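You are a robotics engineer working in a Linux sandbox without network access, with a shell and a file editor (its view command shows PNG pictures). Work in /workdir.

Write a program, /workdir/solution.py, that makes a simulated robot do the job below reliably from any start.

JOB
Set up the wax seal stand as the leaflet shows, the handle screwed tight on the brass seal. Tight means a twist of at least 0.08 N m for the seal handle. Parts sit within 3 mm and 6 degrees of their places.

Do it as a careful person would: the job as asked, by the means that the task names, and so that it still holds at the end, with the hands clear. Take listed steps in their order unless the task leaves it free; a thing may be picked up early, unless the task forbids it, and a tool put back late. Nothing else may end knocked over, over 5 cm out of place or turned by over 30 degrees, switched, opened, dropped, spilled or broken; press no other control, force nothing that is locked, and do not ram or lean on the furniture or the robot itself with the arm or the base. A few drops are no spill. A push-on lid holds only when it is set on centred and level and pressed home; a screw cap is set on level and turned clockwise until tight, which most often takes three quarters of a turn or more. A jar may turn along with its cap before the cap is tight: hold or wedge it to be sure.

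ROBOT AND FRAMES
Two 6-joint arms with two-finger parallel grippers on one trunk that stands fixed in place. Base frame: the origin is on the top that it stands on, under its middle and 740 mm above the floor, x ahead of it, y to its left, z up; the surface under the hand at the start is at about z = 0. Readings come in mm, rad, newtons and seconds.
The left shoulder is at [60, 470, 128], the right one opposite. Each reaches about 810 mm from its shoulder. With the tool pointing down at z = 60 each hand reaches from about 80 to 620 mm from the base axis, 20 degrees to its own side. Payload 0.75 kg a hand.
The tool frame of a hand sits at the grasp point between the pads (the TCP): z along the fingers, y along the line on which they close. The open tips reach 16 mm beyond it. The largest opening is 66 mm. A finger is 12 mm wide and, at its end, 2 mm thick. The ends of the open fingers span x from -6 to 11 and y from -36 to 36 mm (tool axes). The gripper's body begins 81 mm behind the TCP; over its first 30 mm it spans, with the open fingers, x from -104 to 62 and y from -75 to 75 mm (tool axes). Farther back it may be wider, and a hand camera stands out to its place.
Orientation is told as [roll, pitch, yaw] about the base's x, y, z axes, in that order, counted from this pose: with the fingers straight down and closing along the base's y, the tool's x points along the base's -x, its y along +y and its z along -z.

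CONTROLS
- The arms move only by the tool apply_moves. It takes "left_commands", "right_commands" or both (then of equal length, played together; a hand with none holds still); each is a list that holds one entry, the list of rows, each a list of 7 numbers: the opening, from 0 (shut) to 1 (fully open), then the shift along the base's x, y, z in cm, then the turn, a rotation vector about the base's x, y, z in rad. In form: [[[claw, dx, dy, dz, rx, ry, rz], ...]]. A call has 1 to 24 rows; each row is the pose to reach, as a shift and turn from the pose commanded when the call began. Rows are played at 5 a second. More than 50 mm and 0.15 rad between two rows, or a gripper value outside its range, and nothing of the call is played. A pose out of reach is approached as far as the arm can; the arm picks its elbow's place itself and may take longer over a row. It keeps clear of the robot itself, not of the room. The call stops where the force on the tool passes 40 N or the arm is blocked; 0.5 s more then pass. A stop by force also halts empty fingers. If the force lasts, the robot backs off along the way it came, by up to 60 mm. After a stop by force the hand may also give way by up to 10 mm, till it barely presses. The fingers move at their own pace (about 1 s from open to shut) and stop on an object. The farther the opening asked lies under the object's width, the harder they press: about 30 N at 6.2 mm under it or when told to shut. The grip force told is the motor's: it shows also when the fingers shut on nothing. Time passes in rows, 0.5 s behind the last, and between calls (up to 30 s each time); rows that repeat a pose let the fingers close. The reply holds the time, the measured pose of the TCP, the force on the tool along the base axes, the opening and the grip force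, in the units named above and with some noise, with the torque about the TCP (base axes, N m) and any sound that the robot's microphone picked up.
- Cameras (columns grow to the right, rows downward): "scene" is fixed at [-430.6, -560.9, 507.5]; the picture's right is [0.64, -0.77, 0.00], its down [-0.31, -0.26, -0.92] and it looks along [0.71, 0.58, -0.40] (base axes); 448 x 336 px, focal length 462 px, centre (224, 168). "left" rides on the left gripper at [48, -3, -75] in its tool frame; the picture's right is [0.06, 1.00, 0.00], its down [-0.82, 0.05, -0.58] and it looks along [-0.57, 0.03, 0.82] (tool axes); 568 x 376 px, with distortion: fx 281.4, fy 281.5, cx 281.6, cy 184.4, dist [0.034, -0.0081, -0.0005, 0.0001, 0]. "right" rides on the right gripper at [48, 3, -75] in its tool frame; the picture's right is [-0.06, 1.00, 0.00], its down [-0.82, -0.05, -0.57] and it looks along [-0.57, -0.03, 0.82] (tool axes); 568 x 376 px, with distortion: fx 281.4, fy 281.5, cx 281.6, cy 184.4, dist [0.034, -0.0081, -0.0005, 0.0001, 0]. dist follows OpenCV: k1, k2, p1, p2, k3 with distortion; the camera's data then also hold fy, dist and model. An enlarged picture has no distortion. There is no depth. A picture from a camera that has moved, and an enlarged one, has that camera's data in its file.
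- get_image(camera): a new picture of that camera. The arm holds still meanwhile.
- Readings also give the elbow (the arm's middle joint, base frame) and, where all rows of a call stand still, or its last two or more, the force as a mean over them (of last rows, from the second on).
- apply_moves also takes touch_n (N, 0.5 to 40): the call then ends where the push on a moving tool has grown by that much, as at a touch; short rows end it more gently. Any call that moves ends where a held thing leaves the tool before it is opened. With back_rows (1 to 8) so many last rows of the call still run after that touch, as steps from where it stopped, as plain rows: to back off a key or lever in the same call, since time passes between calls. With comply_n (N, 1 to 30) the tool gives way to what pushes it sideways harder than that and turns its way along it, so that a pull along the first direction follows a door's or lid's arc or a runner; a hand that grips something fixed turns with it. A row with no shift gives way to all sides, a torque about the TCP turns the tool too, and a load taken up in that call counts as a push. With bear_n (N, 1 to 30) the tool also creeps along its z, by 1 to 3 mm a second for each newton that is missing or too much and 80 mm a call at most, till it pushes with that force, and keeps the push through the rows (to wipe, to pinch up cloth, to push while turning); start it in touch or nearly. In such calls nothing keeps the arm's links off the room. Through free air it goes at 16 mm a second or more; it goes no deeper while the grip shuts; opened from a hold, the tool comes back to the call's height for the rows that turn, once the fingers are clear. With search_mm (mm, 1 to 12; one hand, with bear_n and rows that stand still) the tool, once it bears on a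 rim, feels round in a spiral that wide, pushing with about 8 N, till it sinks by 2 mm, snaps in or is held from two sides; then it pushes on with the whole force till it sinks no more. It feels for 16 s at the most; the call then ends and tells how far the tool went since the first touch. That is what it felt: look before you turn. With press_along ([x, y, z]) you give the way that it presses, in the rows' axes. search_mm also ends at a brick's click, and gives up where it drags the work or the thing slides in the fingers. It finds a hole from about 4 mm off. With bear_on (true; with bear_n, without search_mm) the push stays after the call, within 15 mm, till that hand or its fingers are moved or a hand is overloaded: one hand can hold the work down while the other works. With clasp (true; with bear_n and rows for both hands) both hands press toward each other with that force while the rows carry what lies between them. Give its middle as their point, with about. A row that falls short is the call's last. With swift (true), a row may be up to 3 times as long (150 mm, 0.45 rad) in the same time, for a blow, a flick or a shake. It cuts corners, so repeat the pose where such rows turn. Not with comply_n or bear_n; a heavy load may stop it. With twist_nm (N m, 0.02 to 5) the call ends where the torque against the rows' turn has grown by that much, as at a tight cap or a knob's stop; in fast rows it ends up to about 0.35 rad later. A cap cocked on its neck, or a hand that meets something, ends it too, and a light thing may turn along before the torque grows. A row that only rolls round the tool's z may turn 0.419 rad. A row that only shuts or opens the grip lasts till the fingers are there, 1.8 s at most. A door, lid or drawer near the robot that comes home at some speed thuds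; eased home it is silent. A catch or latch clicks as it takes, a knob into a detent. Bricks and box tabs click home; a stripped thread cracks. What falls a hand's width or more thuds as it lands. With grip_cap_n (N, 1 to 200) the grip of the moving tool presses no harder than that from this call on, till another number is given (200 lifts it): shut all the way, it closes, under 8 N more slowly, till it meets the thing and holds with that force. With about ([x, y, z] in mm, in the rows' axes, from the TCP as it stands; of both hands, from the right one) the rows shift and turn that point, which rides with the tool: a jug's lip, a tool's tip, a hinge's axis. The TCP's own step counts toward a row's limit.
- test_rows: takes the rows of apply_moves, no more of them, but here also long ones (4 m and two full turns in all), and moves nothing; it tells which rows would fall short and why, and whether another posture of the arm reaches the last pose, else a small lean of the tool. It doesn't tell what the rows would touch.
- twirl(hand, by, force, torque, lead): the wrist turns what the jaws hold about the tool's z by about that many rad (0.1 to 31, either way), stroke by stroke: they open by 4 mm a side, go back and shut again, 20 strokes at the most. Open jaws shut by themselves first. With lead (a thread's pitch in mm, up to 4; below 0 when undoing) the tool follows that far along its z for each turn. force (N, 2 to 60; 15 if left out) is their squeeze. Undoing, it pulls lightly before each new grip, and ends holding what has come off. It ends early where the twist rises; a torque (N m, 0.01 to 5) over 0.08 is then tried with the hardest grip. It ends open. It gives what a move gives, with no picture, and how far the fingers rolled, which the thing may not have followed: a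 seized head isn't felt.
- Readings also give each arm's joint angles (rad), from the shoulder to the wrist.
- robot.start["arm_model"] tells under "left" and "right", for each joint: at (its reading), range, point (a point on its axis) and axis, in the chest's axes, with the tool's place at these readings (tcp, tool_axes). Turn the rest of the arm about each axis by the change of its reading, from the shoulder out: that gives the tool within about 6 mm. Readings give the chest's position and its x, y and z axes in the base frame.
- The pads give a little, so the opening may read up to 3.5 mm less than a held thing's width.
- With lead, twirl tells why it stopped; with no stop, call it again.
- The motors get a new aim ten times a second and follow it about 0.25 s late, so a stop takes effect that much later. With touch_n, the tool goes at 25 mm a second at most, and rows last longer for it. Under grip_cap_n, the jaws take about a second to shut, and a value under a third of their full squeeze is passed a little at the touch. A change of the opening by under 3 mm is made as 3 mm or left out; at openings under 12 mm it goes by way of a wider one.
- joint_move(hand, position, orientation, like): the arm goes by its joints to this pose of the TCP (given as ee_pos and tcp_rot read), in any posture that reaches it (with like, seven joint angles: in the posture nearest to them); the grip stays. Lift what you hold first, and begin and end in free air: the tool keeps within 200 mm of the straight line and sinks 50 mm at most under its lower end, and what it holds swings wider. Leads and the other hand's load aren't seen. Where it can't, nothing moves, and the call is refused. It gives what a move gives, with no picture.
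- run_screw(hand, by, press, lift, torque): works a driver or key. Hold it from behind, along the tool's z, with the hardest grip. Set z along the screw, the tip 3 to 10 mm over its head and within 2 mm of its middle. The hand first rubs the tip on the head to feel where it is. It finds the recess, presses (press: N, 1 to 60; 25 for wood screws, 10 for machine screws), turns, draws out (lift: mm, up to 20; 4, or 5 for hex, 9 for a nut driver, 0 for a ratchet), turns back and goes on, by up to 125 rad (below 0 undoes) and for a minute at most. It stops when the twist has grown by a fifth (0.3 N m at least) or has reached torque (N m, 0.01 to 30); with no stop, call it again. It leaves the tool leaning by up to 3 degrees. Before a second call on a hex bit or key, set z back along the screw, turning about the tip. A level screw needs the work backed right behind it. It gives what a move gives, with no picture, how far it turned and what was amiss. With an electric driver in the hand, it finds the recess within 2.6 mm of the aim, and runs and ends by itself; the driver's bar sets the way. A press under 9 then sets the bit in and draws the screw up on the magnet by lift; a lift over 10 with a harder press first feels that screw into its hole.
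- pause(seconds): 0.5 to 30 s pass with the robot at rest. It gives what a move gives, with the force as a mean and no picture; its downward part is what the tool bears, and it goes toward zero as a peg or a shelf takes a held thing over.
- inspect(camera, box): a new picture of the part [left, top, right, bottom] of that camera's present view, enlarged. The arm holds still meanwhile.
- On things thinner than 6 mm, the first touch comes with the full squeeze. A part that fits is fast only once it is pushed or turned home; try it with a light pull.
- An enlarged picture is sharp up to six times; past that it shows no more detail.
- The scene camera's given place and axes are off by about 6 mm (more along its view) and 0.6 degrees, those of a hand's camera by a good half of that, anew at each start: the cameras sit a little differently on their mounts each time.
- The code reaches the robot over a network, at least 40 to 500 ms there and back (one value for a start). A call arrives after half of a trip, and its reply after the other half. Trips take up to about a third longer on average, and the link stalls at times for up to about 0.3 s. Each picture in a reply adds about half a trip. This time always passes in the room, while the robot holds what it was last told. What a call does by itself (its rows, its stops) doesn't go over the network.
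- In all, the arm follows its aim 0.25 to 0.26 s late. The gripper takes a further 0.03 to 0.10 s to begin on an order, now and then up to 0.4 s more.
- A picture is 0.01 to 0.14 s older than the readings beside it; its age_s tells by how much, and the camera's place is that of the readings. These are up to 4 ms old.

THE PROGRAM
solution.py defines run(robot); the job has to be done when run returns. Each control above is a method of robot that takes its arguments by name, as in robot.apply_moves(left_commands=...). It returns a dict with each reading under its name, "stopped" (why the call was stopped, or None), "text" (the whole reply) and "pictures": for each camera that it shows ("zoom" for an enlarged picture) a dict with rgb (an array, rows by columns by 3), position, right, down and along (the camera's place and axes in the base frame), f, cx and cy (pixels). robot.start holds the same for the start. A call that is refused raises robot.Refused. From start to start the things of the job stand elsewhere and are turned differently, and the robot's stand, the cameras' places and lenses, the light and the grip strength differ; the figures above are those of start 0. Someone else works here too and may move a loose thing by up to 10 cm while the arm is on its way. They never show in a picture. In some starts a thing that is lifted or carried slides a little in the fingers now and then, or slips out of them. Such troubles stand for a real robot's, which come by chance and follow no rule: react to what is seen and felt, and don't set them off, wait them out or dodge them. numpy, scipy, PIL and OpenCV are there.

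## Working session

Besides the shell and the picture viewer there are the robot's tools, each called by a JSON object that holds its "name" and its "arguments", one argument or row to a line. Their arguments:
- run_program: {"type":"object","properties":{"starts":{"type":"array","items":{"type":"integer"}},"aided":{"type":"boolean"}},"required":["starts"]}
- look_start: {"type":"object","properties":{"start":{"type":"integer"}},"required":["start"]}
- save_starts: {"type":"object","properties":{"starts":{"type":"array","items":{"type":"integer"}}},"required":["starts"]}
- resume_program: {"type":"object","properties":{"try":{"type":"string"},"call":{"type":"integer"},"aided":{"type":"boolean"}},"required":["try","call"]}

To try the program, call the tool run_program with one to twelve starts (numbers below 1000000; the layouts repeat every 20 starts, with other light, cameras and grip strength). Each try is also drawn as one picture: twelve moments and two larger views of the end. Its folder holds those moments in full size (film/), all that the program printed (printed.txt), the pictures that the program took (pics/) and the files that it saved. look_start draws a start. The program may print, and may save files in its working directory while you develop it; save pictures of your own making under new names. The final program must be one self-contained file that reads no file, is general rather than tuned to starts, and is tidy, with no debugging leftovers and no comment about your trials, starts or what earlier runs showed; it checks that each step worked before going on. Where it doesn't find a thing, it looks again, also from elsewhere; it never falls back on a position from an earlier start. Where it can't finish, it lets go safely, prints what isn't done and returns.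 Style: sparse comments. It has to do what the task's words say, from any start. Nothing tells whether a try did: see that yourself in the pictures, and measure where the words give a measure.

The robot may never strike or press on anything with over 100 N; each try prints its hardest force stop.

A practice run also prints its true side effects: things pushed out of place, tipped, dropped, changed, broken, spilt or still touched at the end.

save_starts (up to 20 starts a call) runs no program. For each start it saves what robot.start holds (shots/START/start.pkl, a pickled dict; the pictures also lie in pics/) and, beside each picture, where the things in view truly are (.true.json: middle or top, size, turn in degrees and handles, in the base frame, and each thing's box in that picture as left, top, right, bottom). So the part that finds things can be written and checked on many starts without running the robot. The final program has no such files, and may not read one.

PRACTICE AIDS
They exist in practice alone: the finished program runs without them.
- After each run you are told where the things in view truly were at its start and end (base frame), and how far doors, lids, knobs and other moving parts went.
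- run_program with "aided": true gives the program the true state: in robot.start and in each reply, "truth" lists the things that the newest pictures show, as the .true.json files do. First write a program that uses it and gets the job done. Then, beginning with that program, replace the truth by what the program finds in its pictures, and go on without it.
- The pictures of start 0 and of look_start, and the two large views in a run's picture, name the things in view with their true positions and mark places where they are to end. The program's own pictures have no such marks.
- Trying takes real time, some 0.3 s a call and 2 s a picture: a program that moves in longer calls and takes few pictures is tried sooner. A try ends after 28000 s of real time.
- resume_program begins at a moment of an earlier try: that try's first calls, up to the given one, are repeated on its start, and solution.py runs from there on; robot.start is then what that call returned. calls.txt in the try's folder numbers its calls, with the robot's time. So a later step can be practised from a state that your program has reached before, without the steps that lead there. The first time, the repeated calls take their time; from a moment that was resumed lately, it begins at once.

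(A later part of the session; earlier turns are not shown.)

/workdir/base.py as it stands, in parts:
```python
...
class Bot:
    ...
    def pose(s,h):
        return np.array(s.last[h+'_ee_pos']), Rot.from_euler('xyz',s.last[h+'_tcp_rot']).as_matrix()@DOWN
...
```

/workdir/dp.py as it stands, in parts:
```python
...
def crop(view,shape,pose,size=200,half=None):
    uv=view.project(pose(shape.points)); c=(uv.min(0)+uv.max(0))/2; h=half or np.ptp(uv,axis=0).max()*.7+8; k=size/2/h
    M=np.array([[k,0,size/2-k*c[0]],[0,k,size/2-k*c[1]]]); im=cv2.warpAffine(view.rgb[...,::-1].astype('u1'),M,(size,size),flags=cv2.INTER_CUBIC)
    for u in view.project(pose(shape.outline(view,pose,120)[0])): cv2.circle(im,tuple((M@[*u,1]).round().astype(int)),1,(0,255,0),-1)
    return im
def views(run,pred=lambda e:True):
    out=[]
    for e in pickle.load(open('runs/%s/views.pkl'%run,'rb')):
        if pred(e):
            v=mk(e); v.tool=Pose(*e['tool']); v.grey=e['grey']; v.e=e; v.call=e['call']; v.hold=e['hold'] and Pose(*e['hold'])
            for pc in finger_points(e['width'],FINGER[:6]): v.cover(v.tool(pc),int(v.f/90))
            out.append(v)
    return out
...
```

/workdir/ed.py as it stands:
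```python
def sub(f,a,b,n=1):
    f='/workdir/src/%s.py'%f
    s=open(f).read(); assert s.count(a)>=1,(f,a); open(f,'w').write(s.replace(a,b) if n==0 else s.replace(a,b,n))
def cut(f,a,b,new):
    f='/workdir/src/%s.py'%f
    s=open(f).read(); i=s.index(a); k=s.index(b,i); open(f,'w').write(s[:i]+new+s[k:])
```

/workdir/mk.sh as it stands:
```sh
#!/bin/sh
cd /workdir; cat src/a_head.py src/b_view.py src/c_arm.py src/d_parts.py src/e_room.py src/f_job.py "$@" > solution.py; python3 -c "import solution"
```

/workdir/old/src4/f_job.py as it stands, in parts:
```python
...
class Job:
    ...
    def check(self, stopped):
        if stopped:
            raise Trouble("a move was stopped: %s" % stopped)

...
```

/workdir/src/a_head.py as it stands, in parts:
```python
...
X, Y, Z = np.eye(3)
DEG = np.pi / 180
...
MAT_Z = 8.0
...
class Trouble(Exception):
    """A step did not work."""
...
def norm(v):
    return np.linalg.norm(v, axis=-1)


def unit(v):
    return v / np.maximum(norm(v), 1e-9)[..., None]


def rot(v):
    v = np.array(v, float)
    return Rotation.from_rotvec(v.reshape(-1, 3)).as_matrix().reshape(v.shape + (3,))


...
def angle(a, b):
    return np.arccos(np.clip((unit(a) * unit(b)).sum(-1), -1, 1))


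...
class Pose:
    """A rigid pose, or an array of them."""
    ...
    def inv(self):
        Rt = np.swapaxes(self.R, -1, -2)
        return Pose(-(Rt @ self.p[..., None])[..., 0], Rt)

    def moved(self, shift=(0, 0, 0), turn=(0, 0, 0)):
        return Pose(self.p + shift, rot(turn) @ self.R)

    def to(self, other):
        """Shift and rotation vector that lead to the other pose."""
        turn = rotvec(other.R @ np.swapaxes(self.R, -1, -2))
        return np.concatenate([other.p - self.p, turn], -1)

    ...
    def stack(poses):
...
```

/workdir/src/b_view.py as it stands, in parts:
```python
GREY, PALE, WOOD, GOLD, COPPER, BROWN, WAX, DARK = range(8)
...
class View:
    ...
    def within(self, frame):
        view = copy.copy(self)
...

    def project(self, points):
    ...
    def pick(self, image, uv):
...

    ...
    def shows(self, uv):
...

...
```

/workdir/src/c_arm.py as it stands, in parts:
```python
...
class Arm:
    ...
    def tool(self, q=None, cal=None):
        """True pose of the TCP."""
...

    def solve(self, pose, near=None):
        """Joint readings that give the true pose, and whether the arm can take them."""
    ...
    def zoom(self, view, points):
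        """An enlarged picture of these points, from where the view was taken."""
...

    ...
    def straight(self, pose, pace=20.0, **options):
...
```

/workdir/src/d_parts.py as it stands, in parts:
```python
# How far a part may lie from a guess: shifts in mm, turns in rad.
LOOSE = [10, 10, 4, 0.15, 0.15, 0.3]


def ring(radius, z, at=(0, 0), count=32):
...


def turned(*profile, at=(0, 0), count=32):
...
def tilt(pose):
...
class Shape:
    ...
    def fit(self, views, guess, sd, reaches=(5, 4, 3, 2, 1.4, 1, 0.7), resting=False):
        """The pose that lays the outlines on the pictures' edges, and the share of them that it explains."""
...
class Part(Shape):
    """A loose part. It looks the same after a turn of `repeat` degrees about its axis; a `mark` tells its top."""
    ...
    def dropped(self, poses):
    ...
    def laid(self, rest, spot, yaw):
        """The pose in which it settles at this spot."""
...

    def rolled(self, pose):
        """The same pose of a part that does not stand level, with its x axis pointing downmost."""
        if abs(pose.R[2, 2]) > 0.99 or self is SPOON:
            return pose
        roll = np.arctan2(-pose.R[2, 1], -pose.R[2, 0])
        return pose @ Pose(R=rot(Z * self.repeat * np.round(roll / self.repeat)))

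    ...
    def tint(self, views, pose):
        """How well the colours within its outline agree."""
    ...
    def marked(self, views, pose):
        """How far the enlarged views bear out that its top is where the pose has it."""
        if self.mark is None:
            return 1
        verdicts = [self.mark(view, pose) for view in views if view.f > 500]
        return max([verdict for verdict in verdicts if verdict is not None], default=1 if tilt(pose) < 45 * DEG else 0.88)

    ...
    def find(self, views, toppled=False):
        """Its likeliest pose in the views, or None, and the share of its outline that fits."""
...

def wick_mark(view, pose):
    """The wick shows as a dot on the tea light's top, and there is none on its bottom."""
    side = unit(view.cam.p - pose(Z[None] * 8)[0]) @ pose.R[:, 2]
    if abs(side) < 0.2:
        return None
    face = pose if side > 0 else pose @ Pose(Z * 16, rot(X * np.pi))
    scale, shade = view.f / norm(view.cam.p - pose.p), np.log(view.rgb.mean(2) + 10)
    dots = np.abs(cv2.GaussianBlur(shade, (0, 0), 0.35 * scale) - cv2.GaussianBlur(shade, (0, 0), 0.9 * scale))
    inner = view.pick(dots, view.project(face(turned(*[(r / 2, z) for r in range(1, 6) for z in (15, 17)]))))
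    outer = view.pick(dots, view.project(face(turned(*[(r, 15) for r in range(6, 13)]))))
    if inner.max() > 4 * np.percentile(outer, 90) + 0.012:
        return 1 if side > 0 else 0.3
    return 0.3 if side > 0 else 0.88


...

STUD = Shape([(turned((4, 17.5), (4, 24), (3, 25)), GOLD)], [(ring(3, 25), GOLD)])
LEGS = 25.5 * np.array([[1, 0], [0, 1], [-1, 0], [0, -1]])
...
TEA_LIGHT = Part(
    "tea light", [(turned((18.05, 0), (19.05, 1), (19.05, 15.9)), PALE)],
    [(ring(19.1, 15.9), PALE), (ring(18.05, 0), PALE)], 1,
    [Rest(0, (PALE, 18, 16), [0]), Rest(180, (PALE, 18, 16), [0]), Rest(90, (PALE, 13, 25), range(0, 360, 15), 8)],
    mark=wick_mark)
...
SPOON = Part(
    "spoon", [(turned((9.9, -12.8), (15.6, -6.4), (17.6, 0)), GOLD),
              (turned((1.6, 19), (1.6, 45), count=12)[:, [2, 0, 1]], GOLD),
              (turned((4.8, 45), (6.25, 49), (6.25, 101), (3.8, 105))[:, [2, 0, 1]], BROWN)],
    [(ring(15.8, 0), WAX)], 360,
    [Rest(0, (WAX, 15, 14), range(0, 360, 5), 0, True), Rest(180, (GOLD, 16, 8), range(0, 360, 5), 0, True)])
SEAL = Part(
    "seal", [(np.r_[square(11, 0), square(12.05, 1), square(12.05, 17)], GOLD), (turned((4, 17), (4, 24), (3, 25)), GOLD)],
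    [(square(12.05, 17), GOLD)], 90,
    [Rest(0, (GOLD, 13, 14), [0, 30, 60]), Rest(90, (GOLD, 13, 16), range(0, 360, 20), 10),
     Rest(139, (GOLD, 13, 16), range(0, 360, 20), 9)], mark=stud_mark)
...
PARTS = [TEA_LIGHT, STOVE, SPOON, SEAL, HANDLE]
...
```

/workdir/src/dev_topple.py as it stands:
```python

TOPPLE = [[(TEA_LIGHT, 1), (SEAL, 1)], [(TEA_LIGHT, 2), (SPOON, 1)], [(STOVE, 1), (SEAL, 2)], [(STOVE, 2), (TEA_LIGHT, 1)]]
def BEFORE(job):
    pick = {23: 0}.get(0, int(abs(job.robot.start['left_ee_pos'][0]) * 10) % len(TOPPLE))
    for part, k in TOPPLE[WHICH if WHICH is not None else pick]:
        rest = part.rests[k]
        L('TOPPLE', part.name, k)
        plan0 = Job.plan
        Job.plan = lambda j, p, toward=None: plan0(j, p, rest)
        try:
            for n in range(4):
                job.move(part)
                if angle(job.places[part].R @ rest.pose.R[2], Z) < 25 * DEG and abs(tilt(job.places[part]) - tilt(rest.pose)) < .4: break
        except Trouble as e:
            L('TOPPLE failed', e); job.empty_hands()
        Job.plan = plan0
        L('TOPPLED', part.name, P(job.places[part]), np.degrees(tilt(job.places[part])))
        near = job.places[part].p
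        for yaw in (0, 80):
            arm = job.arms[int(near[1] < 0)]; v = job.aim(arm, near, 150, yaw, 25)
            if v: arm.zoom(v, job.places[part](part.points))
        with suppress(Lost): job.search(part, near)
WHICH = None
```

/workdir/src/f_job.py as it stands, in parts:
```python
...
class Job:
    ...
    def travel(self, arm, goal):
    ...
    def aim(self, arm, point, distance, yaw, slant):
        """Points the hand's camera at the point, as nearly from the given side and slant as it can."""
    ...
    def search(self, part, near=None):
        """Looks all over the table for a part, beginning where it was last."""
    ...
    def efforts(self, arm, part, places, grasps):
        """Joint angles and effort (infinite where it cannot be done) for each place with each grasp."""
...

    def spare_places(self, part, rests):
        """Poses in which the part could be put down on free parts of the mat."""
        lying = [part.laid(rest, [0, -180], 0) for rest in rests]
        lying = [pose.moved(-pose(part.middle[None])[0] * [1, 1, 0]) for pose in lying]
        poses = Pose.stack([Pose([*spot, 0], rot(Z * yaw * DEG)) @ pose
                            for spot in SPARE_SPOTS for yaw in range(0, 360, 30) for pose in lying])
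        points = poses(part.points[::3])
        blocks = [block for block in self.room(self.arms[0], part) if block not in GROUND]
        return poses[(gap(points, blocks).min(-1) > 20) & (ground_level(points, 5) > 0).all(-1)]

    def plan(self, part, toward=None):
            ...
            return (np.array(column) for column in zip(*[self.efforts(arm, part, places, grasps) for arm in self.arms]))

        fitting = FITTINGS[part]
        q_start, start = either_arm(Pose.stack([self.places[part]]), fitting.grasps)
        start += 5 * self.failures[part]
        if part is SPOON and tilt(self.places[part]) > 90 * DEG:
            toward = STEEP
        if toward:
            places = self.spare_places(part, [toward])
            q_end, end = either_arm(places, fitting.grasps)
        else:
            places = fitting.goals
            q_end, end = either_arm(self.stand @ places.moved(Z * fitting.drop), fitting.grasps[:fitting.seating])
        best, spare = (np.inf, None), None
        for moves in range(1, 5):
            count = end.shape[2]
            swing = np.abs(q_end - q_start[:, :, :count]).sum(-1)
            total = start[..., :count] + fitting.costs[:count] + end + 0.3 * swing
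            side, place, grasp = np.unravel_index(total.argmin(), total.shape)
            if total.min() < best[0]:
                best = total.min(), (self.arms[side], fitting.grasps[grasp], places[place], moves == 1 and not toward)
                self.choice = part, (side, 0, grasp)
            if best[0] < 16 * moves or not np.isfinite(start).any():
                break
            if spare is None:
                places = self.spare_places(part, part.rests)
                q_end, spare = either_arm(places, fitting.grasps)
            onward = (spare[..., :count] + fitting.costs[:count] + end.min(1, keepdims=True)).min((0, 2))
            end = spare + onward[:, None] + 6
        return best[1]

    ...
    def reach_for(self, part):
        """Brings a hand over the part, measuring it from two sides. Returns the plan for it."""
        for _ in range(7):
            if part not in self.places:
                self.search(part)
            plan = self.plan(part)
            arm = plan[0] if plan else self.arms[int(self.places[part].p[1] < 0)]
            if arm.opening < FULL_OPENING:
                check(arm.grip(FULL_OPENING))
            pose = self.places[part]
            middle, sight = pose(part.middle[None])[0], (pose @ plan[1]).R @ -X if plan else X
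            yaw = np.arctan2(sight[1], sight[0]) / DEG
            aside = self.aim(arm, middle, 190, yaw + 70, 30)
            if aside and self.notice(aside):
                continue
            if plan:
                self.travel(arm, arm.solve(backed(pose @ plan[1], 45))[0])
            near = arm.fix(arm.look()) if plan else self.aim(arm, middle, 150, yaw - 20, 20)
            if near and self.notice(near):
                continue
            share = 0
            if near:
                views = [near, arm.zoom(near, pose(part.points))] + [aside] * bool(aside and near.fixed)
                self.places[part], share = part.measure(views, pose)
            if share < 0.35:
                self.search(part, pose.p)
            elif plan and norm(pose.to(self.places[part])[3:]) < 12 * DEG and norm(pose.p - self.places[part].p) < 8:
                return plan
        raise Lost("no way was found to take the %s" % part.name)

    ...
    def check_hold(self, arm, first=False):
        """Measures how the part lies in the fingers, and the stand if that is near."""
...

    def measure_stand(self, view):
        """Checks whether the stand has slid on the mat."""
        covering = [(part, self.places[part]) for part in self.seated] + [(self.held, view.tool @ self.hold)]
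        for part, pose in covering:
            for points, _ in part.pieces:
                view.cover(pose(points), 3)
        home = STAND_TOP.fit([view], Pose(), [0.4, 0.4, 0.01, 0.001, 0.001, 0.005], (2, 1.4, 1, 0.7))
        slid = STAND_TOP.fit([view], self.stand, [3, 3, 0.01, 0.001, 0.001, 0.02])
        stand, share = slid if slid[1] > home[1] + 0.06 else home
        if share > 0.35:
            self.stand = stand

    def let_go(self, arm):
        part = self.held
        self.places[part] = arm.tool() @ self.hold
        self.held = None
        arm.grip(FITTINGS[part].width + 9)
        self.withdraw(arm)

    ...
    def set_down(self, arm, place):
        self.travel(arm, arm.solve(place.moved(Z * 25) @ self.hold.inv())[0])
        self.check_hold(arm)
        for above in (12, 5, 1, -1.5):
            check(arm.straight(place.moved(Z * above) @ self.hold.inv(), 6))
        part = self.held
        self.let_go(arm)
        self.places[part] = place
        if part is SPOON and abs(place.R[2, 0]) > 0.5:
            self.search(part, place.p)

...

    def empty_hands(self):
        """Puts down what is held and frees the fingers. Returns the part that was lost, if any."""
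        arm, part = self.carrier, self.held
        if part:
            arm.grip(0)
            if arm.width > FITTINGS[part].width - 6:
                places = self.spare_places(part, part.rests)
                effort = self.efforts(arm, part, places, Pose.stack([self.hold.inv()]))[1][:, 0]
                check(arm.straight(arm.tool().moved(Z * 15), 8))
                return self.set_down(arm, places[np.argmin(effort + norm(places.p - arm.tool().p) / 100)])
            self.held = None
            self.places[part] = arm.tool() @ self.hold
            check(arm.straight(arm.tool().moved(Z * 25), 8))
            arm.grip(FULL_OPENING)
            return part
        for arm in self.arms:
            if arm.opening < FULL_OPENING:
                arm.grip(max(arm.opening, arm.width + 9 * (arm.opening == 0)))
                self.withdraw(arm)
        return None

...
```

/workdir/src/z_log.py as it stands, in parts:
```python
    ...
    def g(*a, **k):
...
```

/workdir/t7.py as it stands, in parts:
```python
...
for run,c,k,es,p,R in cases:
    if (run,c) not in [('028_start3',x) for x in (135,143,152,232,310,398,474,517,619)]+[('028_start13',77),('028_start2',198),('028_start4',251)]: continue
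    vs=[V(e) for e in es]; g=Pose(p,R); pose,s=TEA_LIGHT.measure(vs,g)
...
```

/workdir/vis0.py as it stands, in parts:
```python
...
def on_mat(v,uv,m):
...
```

View /workdir/v/a.png

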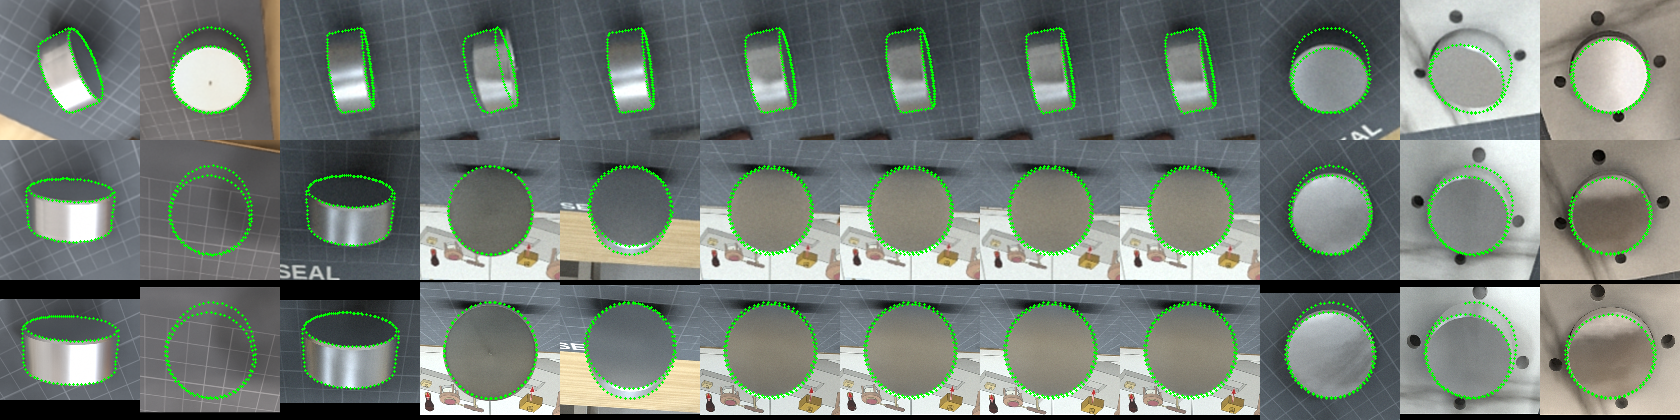

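```bash
cd /workdir && cat > t8.py <<'E'
from dp import *
import time
for run,cs,at in (('028_start13',(70,178),(21,188)),('028_start3',(58,500),(-39,158)),('028_start3',(510,525),(-40,157)),('028_start4',(95,105),(14,193)),('028_start4',(130,153),(20,200))):
    vs=[v for v in views(run,lambda e:cs[0]<=e['call']<=cs[1] and not e['held'] and e['K'][0,0]<300 and e['fixed'])]
    vs=[v for v in vs if v.shows(v.project(np.array([[*at,25]]))).all() and norm(v.cam.p-[*at,25])>150][:9]
    out=[]
    for v in vs:
        p,s=TEA_LIGHT.find([v],True)
        out.append('%d:%.2f/%d/%.0f'%(norm(v.cam.p-[*at,25]),s,np.degrees(tilt(p)),norm(p(Z[None]*8)[0,:2]-at)) if p else '-')
    print(run,' '.join(out),flush=True)
E
python3 t8.py
```

```text
028_start13 196:0.58/90/9 186:0.47/104/15 187:0.49/103/14 187:0.49/75/15 184:0.49/76/14 188:0.50/104/15 184:0.49/103/14 153:0.50/79/12 152:0.37/89/9
028_start3 150:0.31/15/218 152:0.53/89/1 256:0.56/89/2 192:0.55/86/2 192:0.52/89/1 254:0.57/90/2 192:0.52/85/1 190:0.54/89/2 191:0.54/94/2
028_start3 182:0.64/0/2 181:0.57/0/2
028_start4 191:0.58/90/8
028_start4 256:0.64/6/4 184:0.56/0/2 178:0.57/0/2
```

```bash
cd /workdir && python3 - <<'E'
from ed import *
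cut('d_parts','''        if self.mark is None:
            return 1
''','''    def measure''','''        return self.mark([view for view in views if view.f > 500], pose) if self.mark else 1

''')
cut('d_parts','def wick_mark','STUD = Shape','''def shows_wick(view, face):
    scale, shade = view.f / norm(view.cam.p - face.p), np.log(view.rgb.mean(2) + 10)
    dots = np.abs(cv2.GaussianBlur(shade, (0, 0), 0.35 * scale) - cv2.GaussianBlur(shade, (0, 0), 0.9 * scale))
    inner = view.pick(dots, view.project(face(turned(*[(r / 2, z) for r in range(1, 6) for z in (15, 17)]))))
    outer = view.pick(dots, view.project(face(turned(*[(r, 15) for r in range(6, 13)]))))
    return inner.max() > 4 * np.percentile(outer, 90) + 0.012


def wick_mark(views, pose):
    """The wick shows as a dot on the tea light's top, and there is none on its bottom."""
    verdicts = []
    for view in views:
        side = unit(view.cam.p - pose.p - 8 * pose.R[:, 2]) @ pose.R[:, 2]
        if abs(side) > 0.2:
            face = pose if side > 0 else pose @ Pose(Z * 16, rot(X * np.pi))
            verdicts.append(1 if shows_wick(view, face) == (side > 0) else 0.3)
    return max(verdicts, default=1 if tilt(pose) < 45 * DEG else 0.96)


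def stud_mark(views, pose):
    views = [view for view in views if angle(view.cam.p - pose.p, pose.R[:, 2]) < 65 * DEG]
    if not views:
        return 1 if tilt(pose) < 45 * DEG else 0.88
    return min(0.3 + 2.5 * STUD.fit(views, pose, [0.5] * 3 + [0.01] * 3, (1, 0.7, 0.5))[1], 1)


''')
sub('f_job','''            if share < 0.35:
                self.search(part, pose.p)''','''            if share < 0.3:
                self.search(part, pose.p)''')
E
sed -n '/def check_hold/,/def let_go/p' src/f_job.py
cat > t9.py <<'E'
from dp import *
import glob,collections
res=collections.defaultdict(list)
for d in sorted(glob.glob('runs/02[78]_*'))+['runs/026_start52']:
    vs=views(d[5:],lambda e:e['held'] in ('tea light','seal'))
    for a,b in list(zip(vs[::2],vs[1::2])):
        part=TEA_LIGHT if a.e['held']!='seal' else SEAL
        ins=[x.within(x.tool) for x in (a,b)]
        h,s=part.fit(ins,a.hold,np.array([1.5,.5,1.5,.03,.1,.05])*.5,(3,2,1.4,1,.7,.5)); m=part.marked(ins,h)
        res[part.name].append((s,m))
        if m<.85: print(d[5:],a.call,part.name,'%.2f %.2f'%(s,m),end=' | ')
for k,v in res.items(): print('\n',k,len(v),np.percentile(v,[0,5,50],axis=0).round(2).T)
E
python3 t9.py
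```

```text
    def check_hold(self, arm, first=False):
        """Measures how the part lies in the fingers, and the stand if that is near."""
        part = self.held
        view = arm.fix(arm.look())
        inside = [v.within(v.tool) for v in (view, arm.zoom(view, (view.tool @ self.hold)(part.points)))]
        slack = np.array([1.5, 0.5, 1.5, 0.03, 0.1, 0.05])
        firm = slack if first else slack * [0.15, 0.15, 0.15, 0.15, 0.15, 0.7]
        hold, share = part.fit(inside, self.hold, firm, (3, 2, 1.4, 1, 0.7, 0.5))
        for sd, reaches, gain in ((slack, (3, 2, 1.4, 1, 0.7, 0.5), 0.08),
                                  (slack * [5, 2, 5, 2, 3, 2], (9, 7, 5, 4, 3, 2, 1.4, 1, 0.7, 0.5), 0.15)):
            score = share * part.marked(inside, hold)
            if score < 0.6:
                slid = part.fit(inside, self.hold, sd, reaches)
                hold, share = slid if slid[1] * part.marked(inside, slid[0]) > score + gain else (hold, share)
        if share < 0.2:
            raise Trouble("the %s is not seen in the hand" % part.name)
        self.hold = hold
        if norm(view.tool.p - self.stand.p) < 160:
            self.measure_stand(view)

    def measure_stand(self, view):
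        """Checks whether the stand has slid on the mat."""
        covering = [(part, self.places[part]) for part in self.seated] + [(self.held, view.tool @ self.hold)]
        for part, pose in covering:
            for points, _ in part.pieces:
                view.cover(pose(points), 3)
        home = STAND_TOP.fit([view], Pose(), [0.4, 0.4, 0.01, 0.001, 0.001, 0.005], (2, 1.4, 1, 0.7))
        slid = STAND_TOP.fit([view], self.stand, [3, 3, 0.01, 0.001, 0.001, 0.02])
        stand, share = slid if slid[1] > home[1] + 0.06 else home
        if share > 0.35:
            self.stand = stand

    def let_go(self, arm):
028_start3 209 tea light 0.73 0.30 | 028_start3 215 tea light 0.66 0.30 | 028_start3 287 tea light 0.74 0.30 | 028_start3 293 tea light 0.66 0.30 | 028_start3 376 tea light 0.70 0.30 | 028_start3 382 tea light 0.64 0.30 | 028_start3 452 tea light 0.68 0.30 | 028_start3 458 tea light 0.69 0.30 | 028_start3 494 tea light 0.44 0.30 | 028_start3 500 tea light 0.92 0.30 | 028_start3 533 tea light 0.74 0.30 | 028_start3 538 tea light 0.75 0.30 | 028_start3 542 tea light 0.71 0.30 | 028_start3 549 tea light 0.73 0.30 | 028_start3 628 tea light 0.39 0.30 | 028_start3 632 tea light 0.57 0.30 | 028_start3 636 tea light 0.53 0.30 | 028_start3 643 tea light 0.52 0.30 | 028_start4 161 tea light 0.68 0.30 | 028_start4 166 tea light 0.57 0.30 | 028_start4 170 tea light 0.59 0.30 | 028_start4 177 tea light 0.53 0.30 | 026_start52 85 tea light 0.48 0.30 | 026_start52 105 tea light 0.40 0.30 | 026_start52 112 tea light 0.47 0.30 | 026_start52 120 tea light 0.53 0.30 | 026_start52 127 tea light 0.57 0.30 | 026_start52 131 tea light 0.49 0.30 | 026_start52 138 tea light 0.45 0.30 | 026_start52 154 tea light 0.44 0.30 | 026_start52 174 tea light 0.40 0.30 | 026_start52 181 tea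 light 0.44 0.30 | 026_start52 200 tea light 0.54 0.30 | 026_start52 210 tea light 0.54 0.30 | 
 tea light 153 [[0.35 0.4  0.58]
 [0.3  0.3  1.  ]]

 seal 93 [[0.54 0.66 0.71]
 [0.88 0.88 1.  ]]
```

```bash
cd /workdir && python3 - <<'E'
from ed import *
sub('f_job','''        self.travel(arm, arm.solve(place.moved(Z * 25) @ self.hold.inv())[0])
        self.check_hold(arm)
''','''        self.travel(arm, arm.solve(place.moved(Z * 25) @ self.hold.inv())[0])
        with suppress(Trouble):
            self.check_hold(arm)
''')
cut('f_job','''    def spare_places''','''        poses = Pose.stack([Pose([*spot''','''    def spare_places(self, part, lying):
        """Poses in which the part could be put down on free parts of the mat, lying in one of these ways."""
        lying = [pose.moved(-pose(part.middle[None])[0] * [1, 1, 0]) for pose in lying]
''')
sub('f_job','self.spare_places(part, [toward])','self.spare_places(part, part.on_mat([toward]))')
sub('f_job','''                places = self.spare_places(part, part.rests)
                q_end, spare''','''                places = self.spare_places(part, part.on_mat(part.rests))
                q_end, spare''')
sub('d_parts','''    def rolled(self, pose):''','''    def on_mat(self, rests):
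        return [self.laid(rest, FREE_MAT[:2], 0) for rest in rests]

    def rolled(self, pose):''')
sub('d_parts','''LOOSE = [10, 10, 4, 0.15, 0.15, 0.3]
''','''LOOSE = [10, 10, 4, 0.15, 0.15, 0.3]
FREE_MAT = np.array([0, -180, MAT_Z])
''')
cut('f_job','''                places = self.spare_places(part, part.rests)
                effort''','''            self.held = None
            self.places[part] = arm.tool() @ self.hold
            check(''','''                return self.put_aside(arm)
''')
sub('f_job','''    def empty_hands(self):''','''    def put_aside(self, arm):
        """Puts the held part down on the mat: in one of its rests if that can be done, else as it is held."""
        part = self.held
        check(arm.straight(arm.tool().moved(Z * 15), 8))
        as_held = part.dropped(Pose(FREE_MAT, arm.tool().R @ self.hold.R))
        for lying in [part.on_mat(part.rests)] + [[as_held.moved(Z * height)] for height in (0, 6, 15)]:
            places = self.spare_places(part, lying)
            effort = self.efforts(arm, part, places, Pose.stack([self.hold.inv()]))[1][:, 0]
            for k in np.argsort(effort + norm(places.p - arm.tool().p) / 100)[:min(np.isfinite(effort).sum(), 5)]:
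                with suppress(Blocked):
                    return self.set_down(arm, places[k])
        raise Trouble("there is no place to put down the %s" % part.name)

    def empty_hands(self):''')
sub('dev_topple','''        for yaw in (0, 80):
            arm = job.arms[int(near[1] < 0)]; v = job.aim(arm, near, 150, yaw, 25)
            if v: arm.zoom(v, job.places[part](part.points))
''','')
sub('dev_topple','[(TEA_LIGHT, 2), (SPOON, 1)]','[(TEA_LIGHT, 2)]')
E
sed -n '/def empty_hands/,/def undone/p' src/f_job.py; ./mk.sh src/z_log.py src/dev_topple.py; python3 sim.py 3 19
```

```text
    def empty_hands(self):
        """Puts down what is held and frees the fingers. Returns the part that was lost, if any."""
        arm, part = self.carrier, self.held
        if part:
            arm.grip(0)
            if arm.width > FITTINGS[part].width - 6:
                return self.put_aside(arm)
            self.held = None
            self.places[part] = arm.tool() @ self.hold
            check(arm.straight(arm.tool().moved(Z * 25), 8))
            arm.grip(FULL_OPENING)
            return part
        for arm in self.arms:
            if arm.opening < FULL_OPENING:
                arm.grip(max(arm.opening, arm.width + 9 * (arm.opening == 0)))
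                self.withdraw(arm)
        return None

    def undone(self):
3  tea:L sto:R spo:L sea:R han:rR 12
19  tea:L sto:R spo:L sea:R han:rrR 18
```

{"name": "run_program", "arguments": {
  "starts": [13,3,4,16]
}}

```text
start 13: the program ran to its end; ended at 1226 s after 681 calls; force stops 0; side effects: none; picture: runs/029_start13/film.png
truly, at the start (base frame, mm): tea light middle [402.0, 180.0, 15.0], turned -72.0 degrees; wax stove middle [304.0, -147.0, 35.0], turned 41.0 degrees; melting spoon middle [242.0, 246.0, 15.0], turned 87.0 degrees; brass seal middle [254.0, -250.0, 16.0], turned 74.0 degrees; seal handle middle [193.0, -151.0, 16.0], turned -126.0 degrees; marble stand middle [295.0, 25.0, 47.0], turned -90.0 degrees; wax seal board middle [315.0, 25.0, 10.0], turned -90.0 degrees; wax seal stand leaflet middle [604.0, -34.0, 133.0], turned -90.0 degrees
truly, at the end (base frame, mm): tea light middle [295.0, 25.0, 30.0], turned -169.0 degrees; wax stove middle [295.0, 25.0, 50.0], turned 90.0 degrees; melting spoon middle [295.0, 69.0, 80.0], turned -90.0 degrees; brass seal middle [295.0, -43.0, 36.0], turned 89.0 degrees; seal handle middle [295.0, -43.0, 75.0], turned 138.0 degrees; jute twine middle [630.0, -405.0, 37.0], turned 90.0 degrees; marble stand middle [295.0, 25.0, 47.0], turned -90.0 degrees; wax seal board middle [315.0, 25.0, 10.0], turned -90.0 degrees

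start 3: the program ran to its end; ended at 1185 s after 571 calls; force stops 0; side effects: none; picture: runs/029_start3/film.png
truly, at the start (base frame, mm): tea light middle [290.0, 8.0, 15.0], turned -75.0 degrees; wax stove middle [281.0, -138.0, 35.0], turned 162.0 degrees; melting spoon middle [241.0, 254.0, 15.0], turned 14.0 degrees; brass seal middle [125.0, -185.0, 21.0], turned -173.0 degrees; seal handle middle [300.0, -233.0, 17.0], turned -90.0 degrees; wax seal stand leaflet middle [480.0, 91.0, 133.0], turned -86.0 degrees; marble stand middle [195.0, 25.0, 47.0], turned -90.0 degrees; wax seal board middle [215.0, 25.0, 10.0], turned -90.0 degrees; jute twine middle [530.0, -405.0, 37.0], turned 90.0 degrees
truly, at the end (base frame, mm): tea light middle [195.0, 26.0, 30.0], turned 166.0 degrees; wax stove middle [195.0, 25.0, 50.0], turned -180.0 degrees; melting spoon middle [195.0, 69.0, 80.0], turned -90.0 degrees; brass seal middle [195.0, -43.0, 36.0], turned 178.0 degrees; seal handle middle [195.0, -43.0, 75.0], turned -159.0 degrees; jute twine middle [530.0, -405.0, 37.0], turned 90.0 degrees; wax seal stand leaflet middle [480.0, 91.0, 133.0], turned -86.0 degrees; marble stand middle [195.0, 25.0, 47.0], turned -90.0 degrees

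start 4: the program ran to its end; ended at 1605 s after 699 calls; force stops 0; side effects: none; picture: runs/029_start4/film.png
truly, at the start (base frame, mm): tea light middle [256.0, 159.0, 15.0], turned -71.0 degrees; wax stove middle [357.0, -197.0, 35.0], turned 124.0 degrees; melting spoon middle [140.0, 169.0, 12.0], turned -74.0 degrees; brass seal middle [151.0, -242.0, 21.0], turned 65.0 degrees; seal handle middle [161.0, -193.0, 19.0], turned -178.0 degrees; marble stand middle [245.0, -25.0, 47.0], turned -90.0 degrees; wax seal board middle [265.0, -25.0, 10.0], turned -90.0 degrees; wax seal stand leaflet middle [524.0, 43.0, 133.0], turned -87.0 degrees; jute twine middle [580.0, -455.0, 37.0], turned 90.0 degrees
truly, at the end (base frame, mm): tea light middle [245.0, -26.0, 30.0], turned -51.0 degrees; wax stove middle [245.0, -25.0, 50.0], turned -90.0 degrees; melting spoon middle [245.0, 19.0, 80.0], turned -90.0 degrees; brass seal middle [245.0, -93.0, 36.0], turned 88.0 degrees; seal handle middle [245.0, -93.0, 75.0], turned 140.0 degrees; jute twine middle [580.0, -455.0, 37.0], turned 90.0 degrees; wax seal stand leaflet middle [524.0, 43.0, 133.0], turned -87.0 degrees; marble stand middle [245.0, -25.0, 47.0], turned -90.0 degrees; wax seal board middle [265.0, -25.0, 10.0], turned -90.0 degrees

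start 16: the program ran to its end; ended at 1640 s after 826 calls; force stops 0; side effects: none; picture: runs/029_start16/film.png
truly, at the start (base frame, mm): tea light middle [345.0, 88.0, 15.0], turned -19.0 degrees; wax stove middle [262.0, -151.0, 35.0], turned 156.0 degrees; melting spoon middle [246.0, 306.0, 12.0], turned -85.0 degrees; brass seal middle [147.0, -187.0, 21.0], turned -3.0 degrees; seal handle middle [342.0, -214.0, 19.0], turned -96.0 degrees; marble stand middle [245.0, 25.0, 47.0], turned -90.0 degrees; wax seal board middle [265.0, 25.0, 10.0], turned -90.0 degrees; wax seal stand leaflet middle [535.0, -5.0, 133.0], turned -94.0 degrees; jute twine middle [580.0, -405.0, 37.0], turned 90.0 degrees
truly, at the end (base frame, mm): tea light middle [245.0, 25.0, 30.0], turned 17.0 degrees; wax stove middle [245.0, 25.0, 50.0], turned -179.0 degrees; melting spoon middle [245.0, 69.0, 80.0], turned -90.0 degrees; brass seal middle [245.0, -43.0, 36.0], turned 178.0 degrees; seal handle middle [245.0, -43.0, 75.0], turned -31.0 degrees; jute twine middle [580.0, -405.0, 37.0], turned 90.0 degrees; marble stand middle [245.0, 25.0, 47.0], turned -90.0 degrees; wax seal board middle [265.0, 25.0, 10.0], turned -90.0 degrees
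```

```bash
cd /workdir && cat > ev.sh <<'E'
#!/bin/sh
for d in "$@"; do echo "=== $d"; grep -aE 'TOPPL|TROUBLE|measure ->|in_place|search [a-z]+( light)? $|CALL|set_down|  seat ' $d/log.txt | grep -vE 'move TROUBLE|joint_move|pause|twist_nm' | sed 's/  */ /g; s/\[ /[/g; s/CALL apply_moves {} stopped in row [0-9]* //; s/\] \[.*\] tilt/]/; s/measure -> //; s/in_place -> True \([a-z ]*\) miss.*/OK \1/; s/^ //' | cut -c1-90 | tr '\n' '|'; echo; done
E
chmod +x ev.sh; ./ev.sh runs/029_*; python3 - <<'E'
import cv2,glob,numpy as np
print(glob.glob('/workdir/runs/029_start13/film/*')[:20])
E
```

```text
=== runs/029_start13
37 TOPPLE tea light 1|46 tea light [107.46 155.22 8.12] 0 0.83|55 set_down left |76 tea light [8.19 196.02 27.02] 90 0.52|82 tea light [7.97 196.33 27.13] 90 0.45|91 set_down left |103 TOPPLED tea light [20. 200. 23.9] [-90. 155.9 0. ] 180.0|103 search tea light |107 TOPPLE seal 1|115 seal [-39.21 -269.08 4.74] 24 0.68|124 set_down right |136 TOPPLED seal [90. 57.5 20.05] [69.3 69.3 -69.3] 89.99999999999999|136 search seal |148 tea light [20.94 200.66 22.73] 174 0.55|161 tea light [20.63 200.8 23.24] 180 0.48|170 set_down left |190 tea light [9.93 196.92 27.16] 90 0.56|199 seat left |219 OK tea light|234 stove [8.97 -171.74 7.7 ] 0 0.62|244 seat right |284 OK stove|296 spoon [-50.8 263.98 22.22] 4 0.79|305 seat left |334 OK spoon|348 seal [89.83 56.9 20.08] 90 0.65|355 seal [89.93 56.72 20.07] 90 0.66|365 set_down left |384 seal [13.04 188.43 20.04] 90 0.83|393 set_down left |418 seal [20.81 -199.45 8.07] 0 0.77|427 seat right |452 OK seal|460 handle [-68.73 -175.51 21.81] 97 0.54|470 set_down right |491 handle [20. -200.57 7.98] 0 0.69|503 seat right |523 OK handle|667 OK spoon|672 OK handle|
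=== runs/029_start16
24 TOPPLE tea light 1|31 tea light [100.32 63.2 7.92] 0 0.76|40 set_down left |62 tea light [-40.97 158.97 8.16] 0 0.67|71 set_down left |93 tea light [-31.52 161.52 27.09] 90 0.47|102 set_down left |114 TOPPLED tea light [-40. 160. 23.9] [173.9 46.6 -0. ] 180.0|114 search tea light |117 TOPPLE seal 1|125 seal [-97.97 -211.44 8.41] 1 0.83|134 set_down right |157 seal [90.09 -44.83 8.17] 0 0.69|166 set_down right |178 TOPPLED seal [90. 57.5 20.05] [69.3 69.3 -69.3] 89.99999999999999|178 search seal |198 tea light [-39.14 158.85 23.8 ] 180 0.51|214 tea light [-40.71 158.17 22.81] 176 0.61|224 reach_for TROUBLE no way was found to take the tea light|233 tea light [-41.13 159.1 22.95] 175 0.61|238 tea light [-40.7 159.09 22.38] 176 0.55|255 tea light [-40.58 158.07 22.91] 176 0.61|259 reach_for TROUBLE no way was found to take the tea light|272 tea light [-39.87 158.45 23.71] 180 0.63|281 set_down left |299 tea light [-40.14 160.05 22.04] 177 0.66|308 set_down left |326 tea light [-33.03 166.03 27.01] 90 0.50|339 set_down left |363 tea light [-40.34 159.77 8.07] 0 0.82|373 seat left |400 OK tea light|412 stove [17.11 -175.5 7.93] 0 0.78|421 seat right |441 OK stove|450 spoon [4.47 237.84 22.2 ] 9 0.71|459 seat left |480 OK spoon|487 seal [89.97 56.71 20.01] 90 0.45|495 seal [89.55 57.13 20.02] 90 0.67|506 set_down left |526 seal [13.68 188.55 20.22] 90 0.80|535 set_down left |559 seal [-39.74 -161.37 8.06] 0 0.84|569 seat right |598 OK seal|605 handle [93.51 -272.62 15.02] 83 0.86|616 set_down right |635 handle [-40.48 -158.2 7.95] 0 0.78|644 seat right |664 OK handle|811 OK spoon|817 OK handle|
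=== runs/029_start3
27 TOPPLE tea light 2|36 tea light [95.38 -17.02 8.35] 0 0.57|47 set_down left |60 TOPPLED tea light [-32.05 160. 27.05] [-127.3 0. 127.3] 89.99999999999999|60 search tea light |69 tea light [-32.13 160.2 26.98] 90 0.39|78 tea light [-29.95 159.81 27.16] 90 0.13|78 search tea light |89 tea light [-29.28 156.62 27.18] 90 0.13|89 search tea light |100 tea light [-29.02 160.26 27.22] 90 0.12|100 search tea light |110 tea light [-32.2 159.68 26.87] 90 0.39|119 tea light [-31.92 159.04 27. ] 90 0.38|128 seat left |148 OK tea light|158 stove [86.19 -162.64 8. ] 0 0.78|167 seat right |186 OK stove|196 spoon [88.02 238.63 22.86] 5 0.71|209 seat left |210 (left hand): the held thing left the tool; the commanded pose is now the measured one |210 seat TROUBLE a move was stopped: stopped in row 1 (left hand): the held thing left the|216 OK stove|216 search spoon |227 spoon [86.35 236.85 22.87] 5 0.71|236 seat left |258 OK spoon|265 seal [-69.73 -209.67 8.06] 0 0.85|277 seat right |320 OK seal|328 handle [86.17 -284.29 7.59] 74 0.71|337 set_down right |359 handle [-42.45 -157.68 7.98] 0 0.73|366 handle [-42.63 -157.91 7.96] 0 0.77|375 seat right |406 OK handle|557 OK spoon|562 OK handle|
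=== runs/029_start4
33 TOPPLE stove 2|39 stove [112.65 -171.71 7.93] 0 0.71|48 set_down right |60 TOPPLED stove [20. -226.02 27.89] [-36.7 88.5 109.3] 78.0|60 search stove |64 TOPPLE tea light 1|71 tea light [9.11 189.96 21.46] 90 0.30|79 tea light [18.18 183.17 27.03] 90 0.24|79 search tea light |90 tea light [88.65 229.75 8.15] 0 0.67|99 set_down left |120 tea light [29.42 200.39 26.96] 90 0.43|128 tea light [29.48 200.45 26.95] 90 0.50|141 set_down left |154 TOPPLED tea light [20. 200. 23.9] [-90. 155.9 0. ] 180.0|154 search tea light |164 tea light [19.79 200.36 22.31] 172 0.50|193 tea light [19.49 198.1 22.76] 176 0.61|193 reach_for TROUBLE no way was found to take the tea light|212 tea light [19.7 198.55 23.63] 180 0.52|218 tea light [18.87 198.94 23.86] 180 0.46|227 set_down left |246 tea light [22.85 198.25 22.1 ] 178 0.60|257 set_down left |277 tea light [17.13 192.54 26.97] 90 0.49|286 seat left |307 OK tea light|316 stove [19.15 -226.09 27.94] 78 0.81|324 stove [18.65 -225.97 27.61] 77 0.65|332 stove [18.5 -225.67 28.22] 77 0.64|341 seat right |377 OK stove|387 spoon [-92.42 152.19 23.77] 10 0.64|396 seat left |416 OK spoon|422 seal [-93.9 -217.05 8.01] 0 0.72|431 seat right |453 OK seal|461 handle [-101.46 -138.34 15.47] 85 0.80|470 set_down right |492 handle [20.92 -198.6 8. ] 0 0.66|501 seat right |539 OK handle|685 OK spoon|690 OK handle|
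['/workdir/runs/029_start13/film/07_510s.png', '/workdir/runs/029_start13/film/10_1084s.png', '/workdir/runs/029_start13/film/02_100s.png', '/workdir/runs/029_start13/film/03_141s.png', '/workdir/runs/029_start13/film/09_977s.png', '/workdir/runs/029_start13/film/00_0s.png', '/workdir/runs/029_start13/film/05_274s.png', '/workdir/runs/029_start13/film/08_706s.png', '/workdir/runs/029_start13/film/04_211s.png', '/workdir/runs/029_start13/film/06_404s.png', '/workdir/runs/029_start13/film/11_1226s.png', '/workdir/runs/029_start13/film/01_42s.png']
```

```bash
cd /workdir && cat > t10.py <<'E'
from dp import *
import re,sys
ims=[]
for a in sys.argv[1:]:
  run,cs=a.split(':')
  for c in map(int,cs.split(',')):
    m=[m for m in (re.match(r' *%d +measure -> ([a-z ]+) \[(.*?)\] \[(.*?)\]'%c,l) for l in open('runs/%s/log.txt'%run)) if m][0]
    part={p.name:p for p in PARTS}[m[1]]
    pose=Pose(np.array(m[2].split(),float),rot(np.array(m[3].split(),float)*DEG)); vs=views(run,lambda e:c-8<=e['call']<=c)[-3:]
    print(run,c,'raw',[round(float(part.fit([v],pose,[.01]*3+[.0001]*3,(.7,))[1]),2) for v in vs],'tint %.2f'%part.tint(vs,pose),'mark',part.marked(vs,pose),part.marked(vs,pose@Pose(Z*16,rot(X*np.pi))))
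    ims.append(np.vstack([crop(v,part,pose,280) for v in (vs[0],vs[2])]))
cv2.imwrite('v/a.png',np.hstack(ims))
E
python3 t10.py 029_start3:78,89 029_start4:79,193 029_start16:214,299
```

```text
029_start3 78 raw [0.21, 0.37, 0.45] tint 0.14 mark 1 0.3
029_start3 89 raw [0.14, 0.35, 0.41] tint 0.16 mark 1 0.3
029_start4 79 raw [0.14, 0.36, 0.32] tint 0.32 mark 0.96 0.96
029_start4 193 raw [0.53, 0.61, 0.63] tint 0.82 mark 1 0.3
029_start16 214 raw [0.55, 0.64, 0.61] tint 0.87 mark 1 0.3
029_start16 299 raw [0.61, 0.61, 0.61] tint 0.88 mark 1 0.3
```

View /workdir/v/a.png

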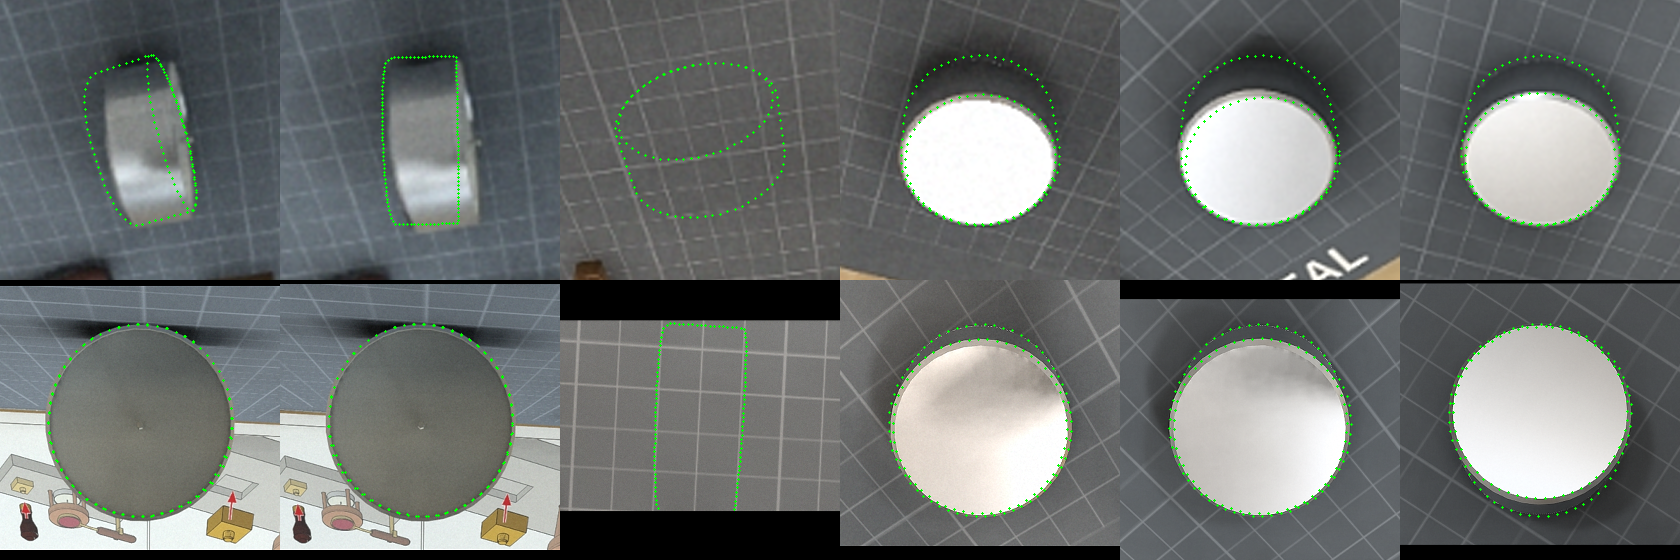

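```bash
cd /workdir && cat > t11.py <<'E'
from dp import *
import re,sys
cs=[]
for run,cc in (('029_start4',(164,193,212,218,246)),('029_start16',(198,214,233,272,299)),('029_start13',(148,161))):
  for c in cc:
    m=[m for m in (re.match(r' *%d +measure -> ([a-z ]+) \[(.*?)\] \[(.*?)\]'%c,l) for l in open('runs/%s/log.txt'%run)) if m][0]
    cs.append((views(run,lambda e:c-8<=e['call']<=c)[-3:],np.array(m[2].split(),float)))
for r,h,second in ((18.05,1,0),(17.8,1,0),(17.55,1,0),(17.8,1.3,0),(17.5,1.5,0),(18.05,1.5,0),(17.8,1.2,1),(18.05,1,1)):
    T=Part('t',[(turned((r,0),(19.05,h),(19.05,15.9)),PALE)],[(ring(19.1,15.9),PALE),(ring(r,0),PALE)]+[(ring(19.05,h),PALE)]*second,1,TEA_LIGHT.rests)
    o=[T.fit(vs,Pose([*p[:2],23.9],rot(X*np.pi)),[5,5,.1,.002,.002,.2],(3,2,1.4,1,.7))[1] for vs,p in cs]
    f=[T.fit(vs,Pose([*p[:2],23.9],rot(X*np.pi)),[5,5,3,.002,.002,.2],(3,2,1.4,1,.7))[0].p[2] for vs,p in cs]
    print(r,h,second,np.round(o,2),'%.2f'%np.mean(o),'z %.1f'%np.median(f))
E
python3 t11.py
```

```text
18.05 1 0 [0.43 0.53 0.52 0.48 0.25 0.54 0.48 0.49 0.62 0.56 0.44 0.46] 0.48 z 22.8
17.8 1 0 [0.35 0.44 0.54 0.39 0.27 0.49 0.49 0.43 0.58 0.52 0.35 0.46] 0.44 z 23.1
17.55 1 0 [0.34 0.43 0.46 0.38 0.36 0.46 0.4  0.42 0.46 0.48 0.37 0.41] 0.41 z 23.2
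17.8 1.3 0 [0.37 0.51 0.56 0.43 0.28 0.5  0.54 0.48 0.61 0.55 0.4  0.46] 0.47 z 23.2
17.5 1.5 0 [0.38 0.44 0.47 0.43 0.31 0.47 0.43 0.48 0.46 0.45 0.39 0.43] 0.43 z 23.6
18.05 1.5 0 [0.45 0.56 0.58 0.51 0.3  0.56 0.49 0.5  0.66 0.59 0.44 0.46] 0.51 z 22.9
17.8 1.2 1 [0.46 0.57 0.59 0.58 0.47 0.54 0.57 0.59 0.63 0.55 0.58 0.51] 0.55 z 22.6
18.05 1 1 [0.41 0.52 0.56 0.51 0.48 0.57 0.5  0.56 0.65 0.55 0.47 0.49] 0.52 z 22.4
```

```bash
cd /workdir && sed -i 's/23\.9/23/g; s/^for r,h,second in .*/for r,h,second in ((18.05,1,0),(18.05,1.5,0),(17.8,1.2,1),(18.05,1,1),(17.9,1.2,1),(18,1.5,1),(17.8,1.5,1)):/' t11.py && python3 t11.py
```

```text
18.05 1 0 [0.44 0.56 0.59 0.44 0.55 0.55 0.57 0.46 0.65 0.59 0.45 0.52] 0.53 z 22.8
18.05 1.5 0 [0.45 0.63 0.64 0.51 0.56 0.57 0.65 0.5  0.67 0.62 0.47 0.54] 0.57 z 23.0
17.8 1.2 1 [0.48 0.67 0.65 0.64 0.62 0.56 0.67 0.67 0.65 0.59 0.61 0.6 ] 0.62 z 22.6
18.05 1 1 [0.46 0.64 0.64 0.61 0.63 0.56 0.68 0.64 0.72 0.59 0.63 0.57] 0.61 z 22.4
17.9 1.2 1 [0.47 0.7  0.65 0.64 0.63 0.55 0.69 0.69 0.69 0.61 0.64 0.59] 0.63 z 22.6
18 1.5 1 [0.54 0.72 0.68 0.66 0.6  0.58 0.72 0.69 0.73 0.65 0.67 0.61] 0.65 z 22.7
17.8 1.5 1 [0.52 0.7  0.67 0.66 0.57 0.56 0.7  0.68 0.67 0.62 0.64 0.59] 0.63 z 22.8
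```

```bash
cd /workdir && cat > t12.py <<'E'
from dp import *
import glob
cs=[]
for d in sorted(glob.glob('runs/027_*')):
    vs=views(d[5:],lambda e:e['held']=='tea light')
    cs+=[([x.within(x.tool) for x in (a,b)],a.hold) for a,b in list(zip(vs[::2],vs[1::2]))[1:3]]
for r,h in ((18.05,1),(18,1.25),(18,1.5)):
    T=Part('t',[(turned((r,0),(19.05,h),(19.05,15.9)),PALE)],[(ring(19.1,15.9),PALE),(ring(r,0),PALE),(ring(19.05,h),PALE)],1,TEA_LIGHT.rests)
    f=[(T.fit(v,g,[1.5,.5,1.5,.03,.1,.05],(3,2,1.4,1,.7,.5)),g) for v,g in cs]
    print(r,h,'%.3f'%np.mean([x[0][1] for x in f]),np.median([g.to(x[0]) for x,g in f],0)*[1,1,1,57,57,57])
E
python3 t12.py
```

```text
18.05 1 0.612 [ 0.2   0.03 -0.12 -0.05  0.42  0.  ]
18 1.25 0.614 [ 0.29  0.03 -0.22 -0.03  0.59  0.12]
18 1.5 0.613 [ 0.35  0.03 -0.38 -0.14  0.73  0.21]
```

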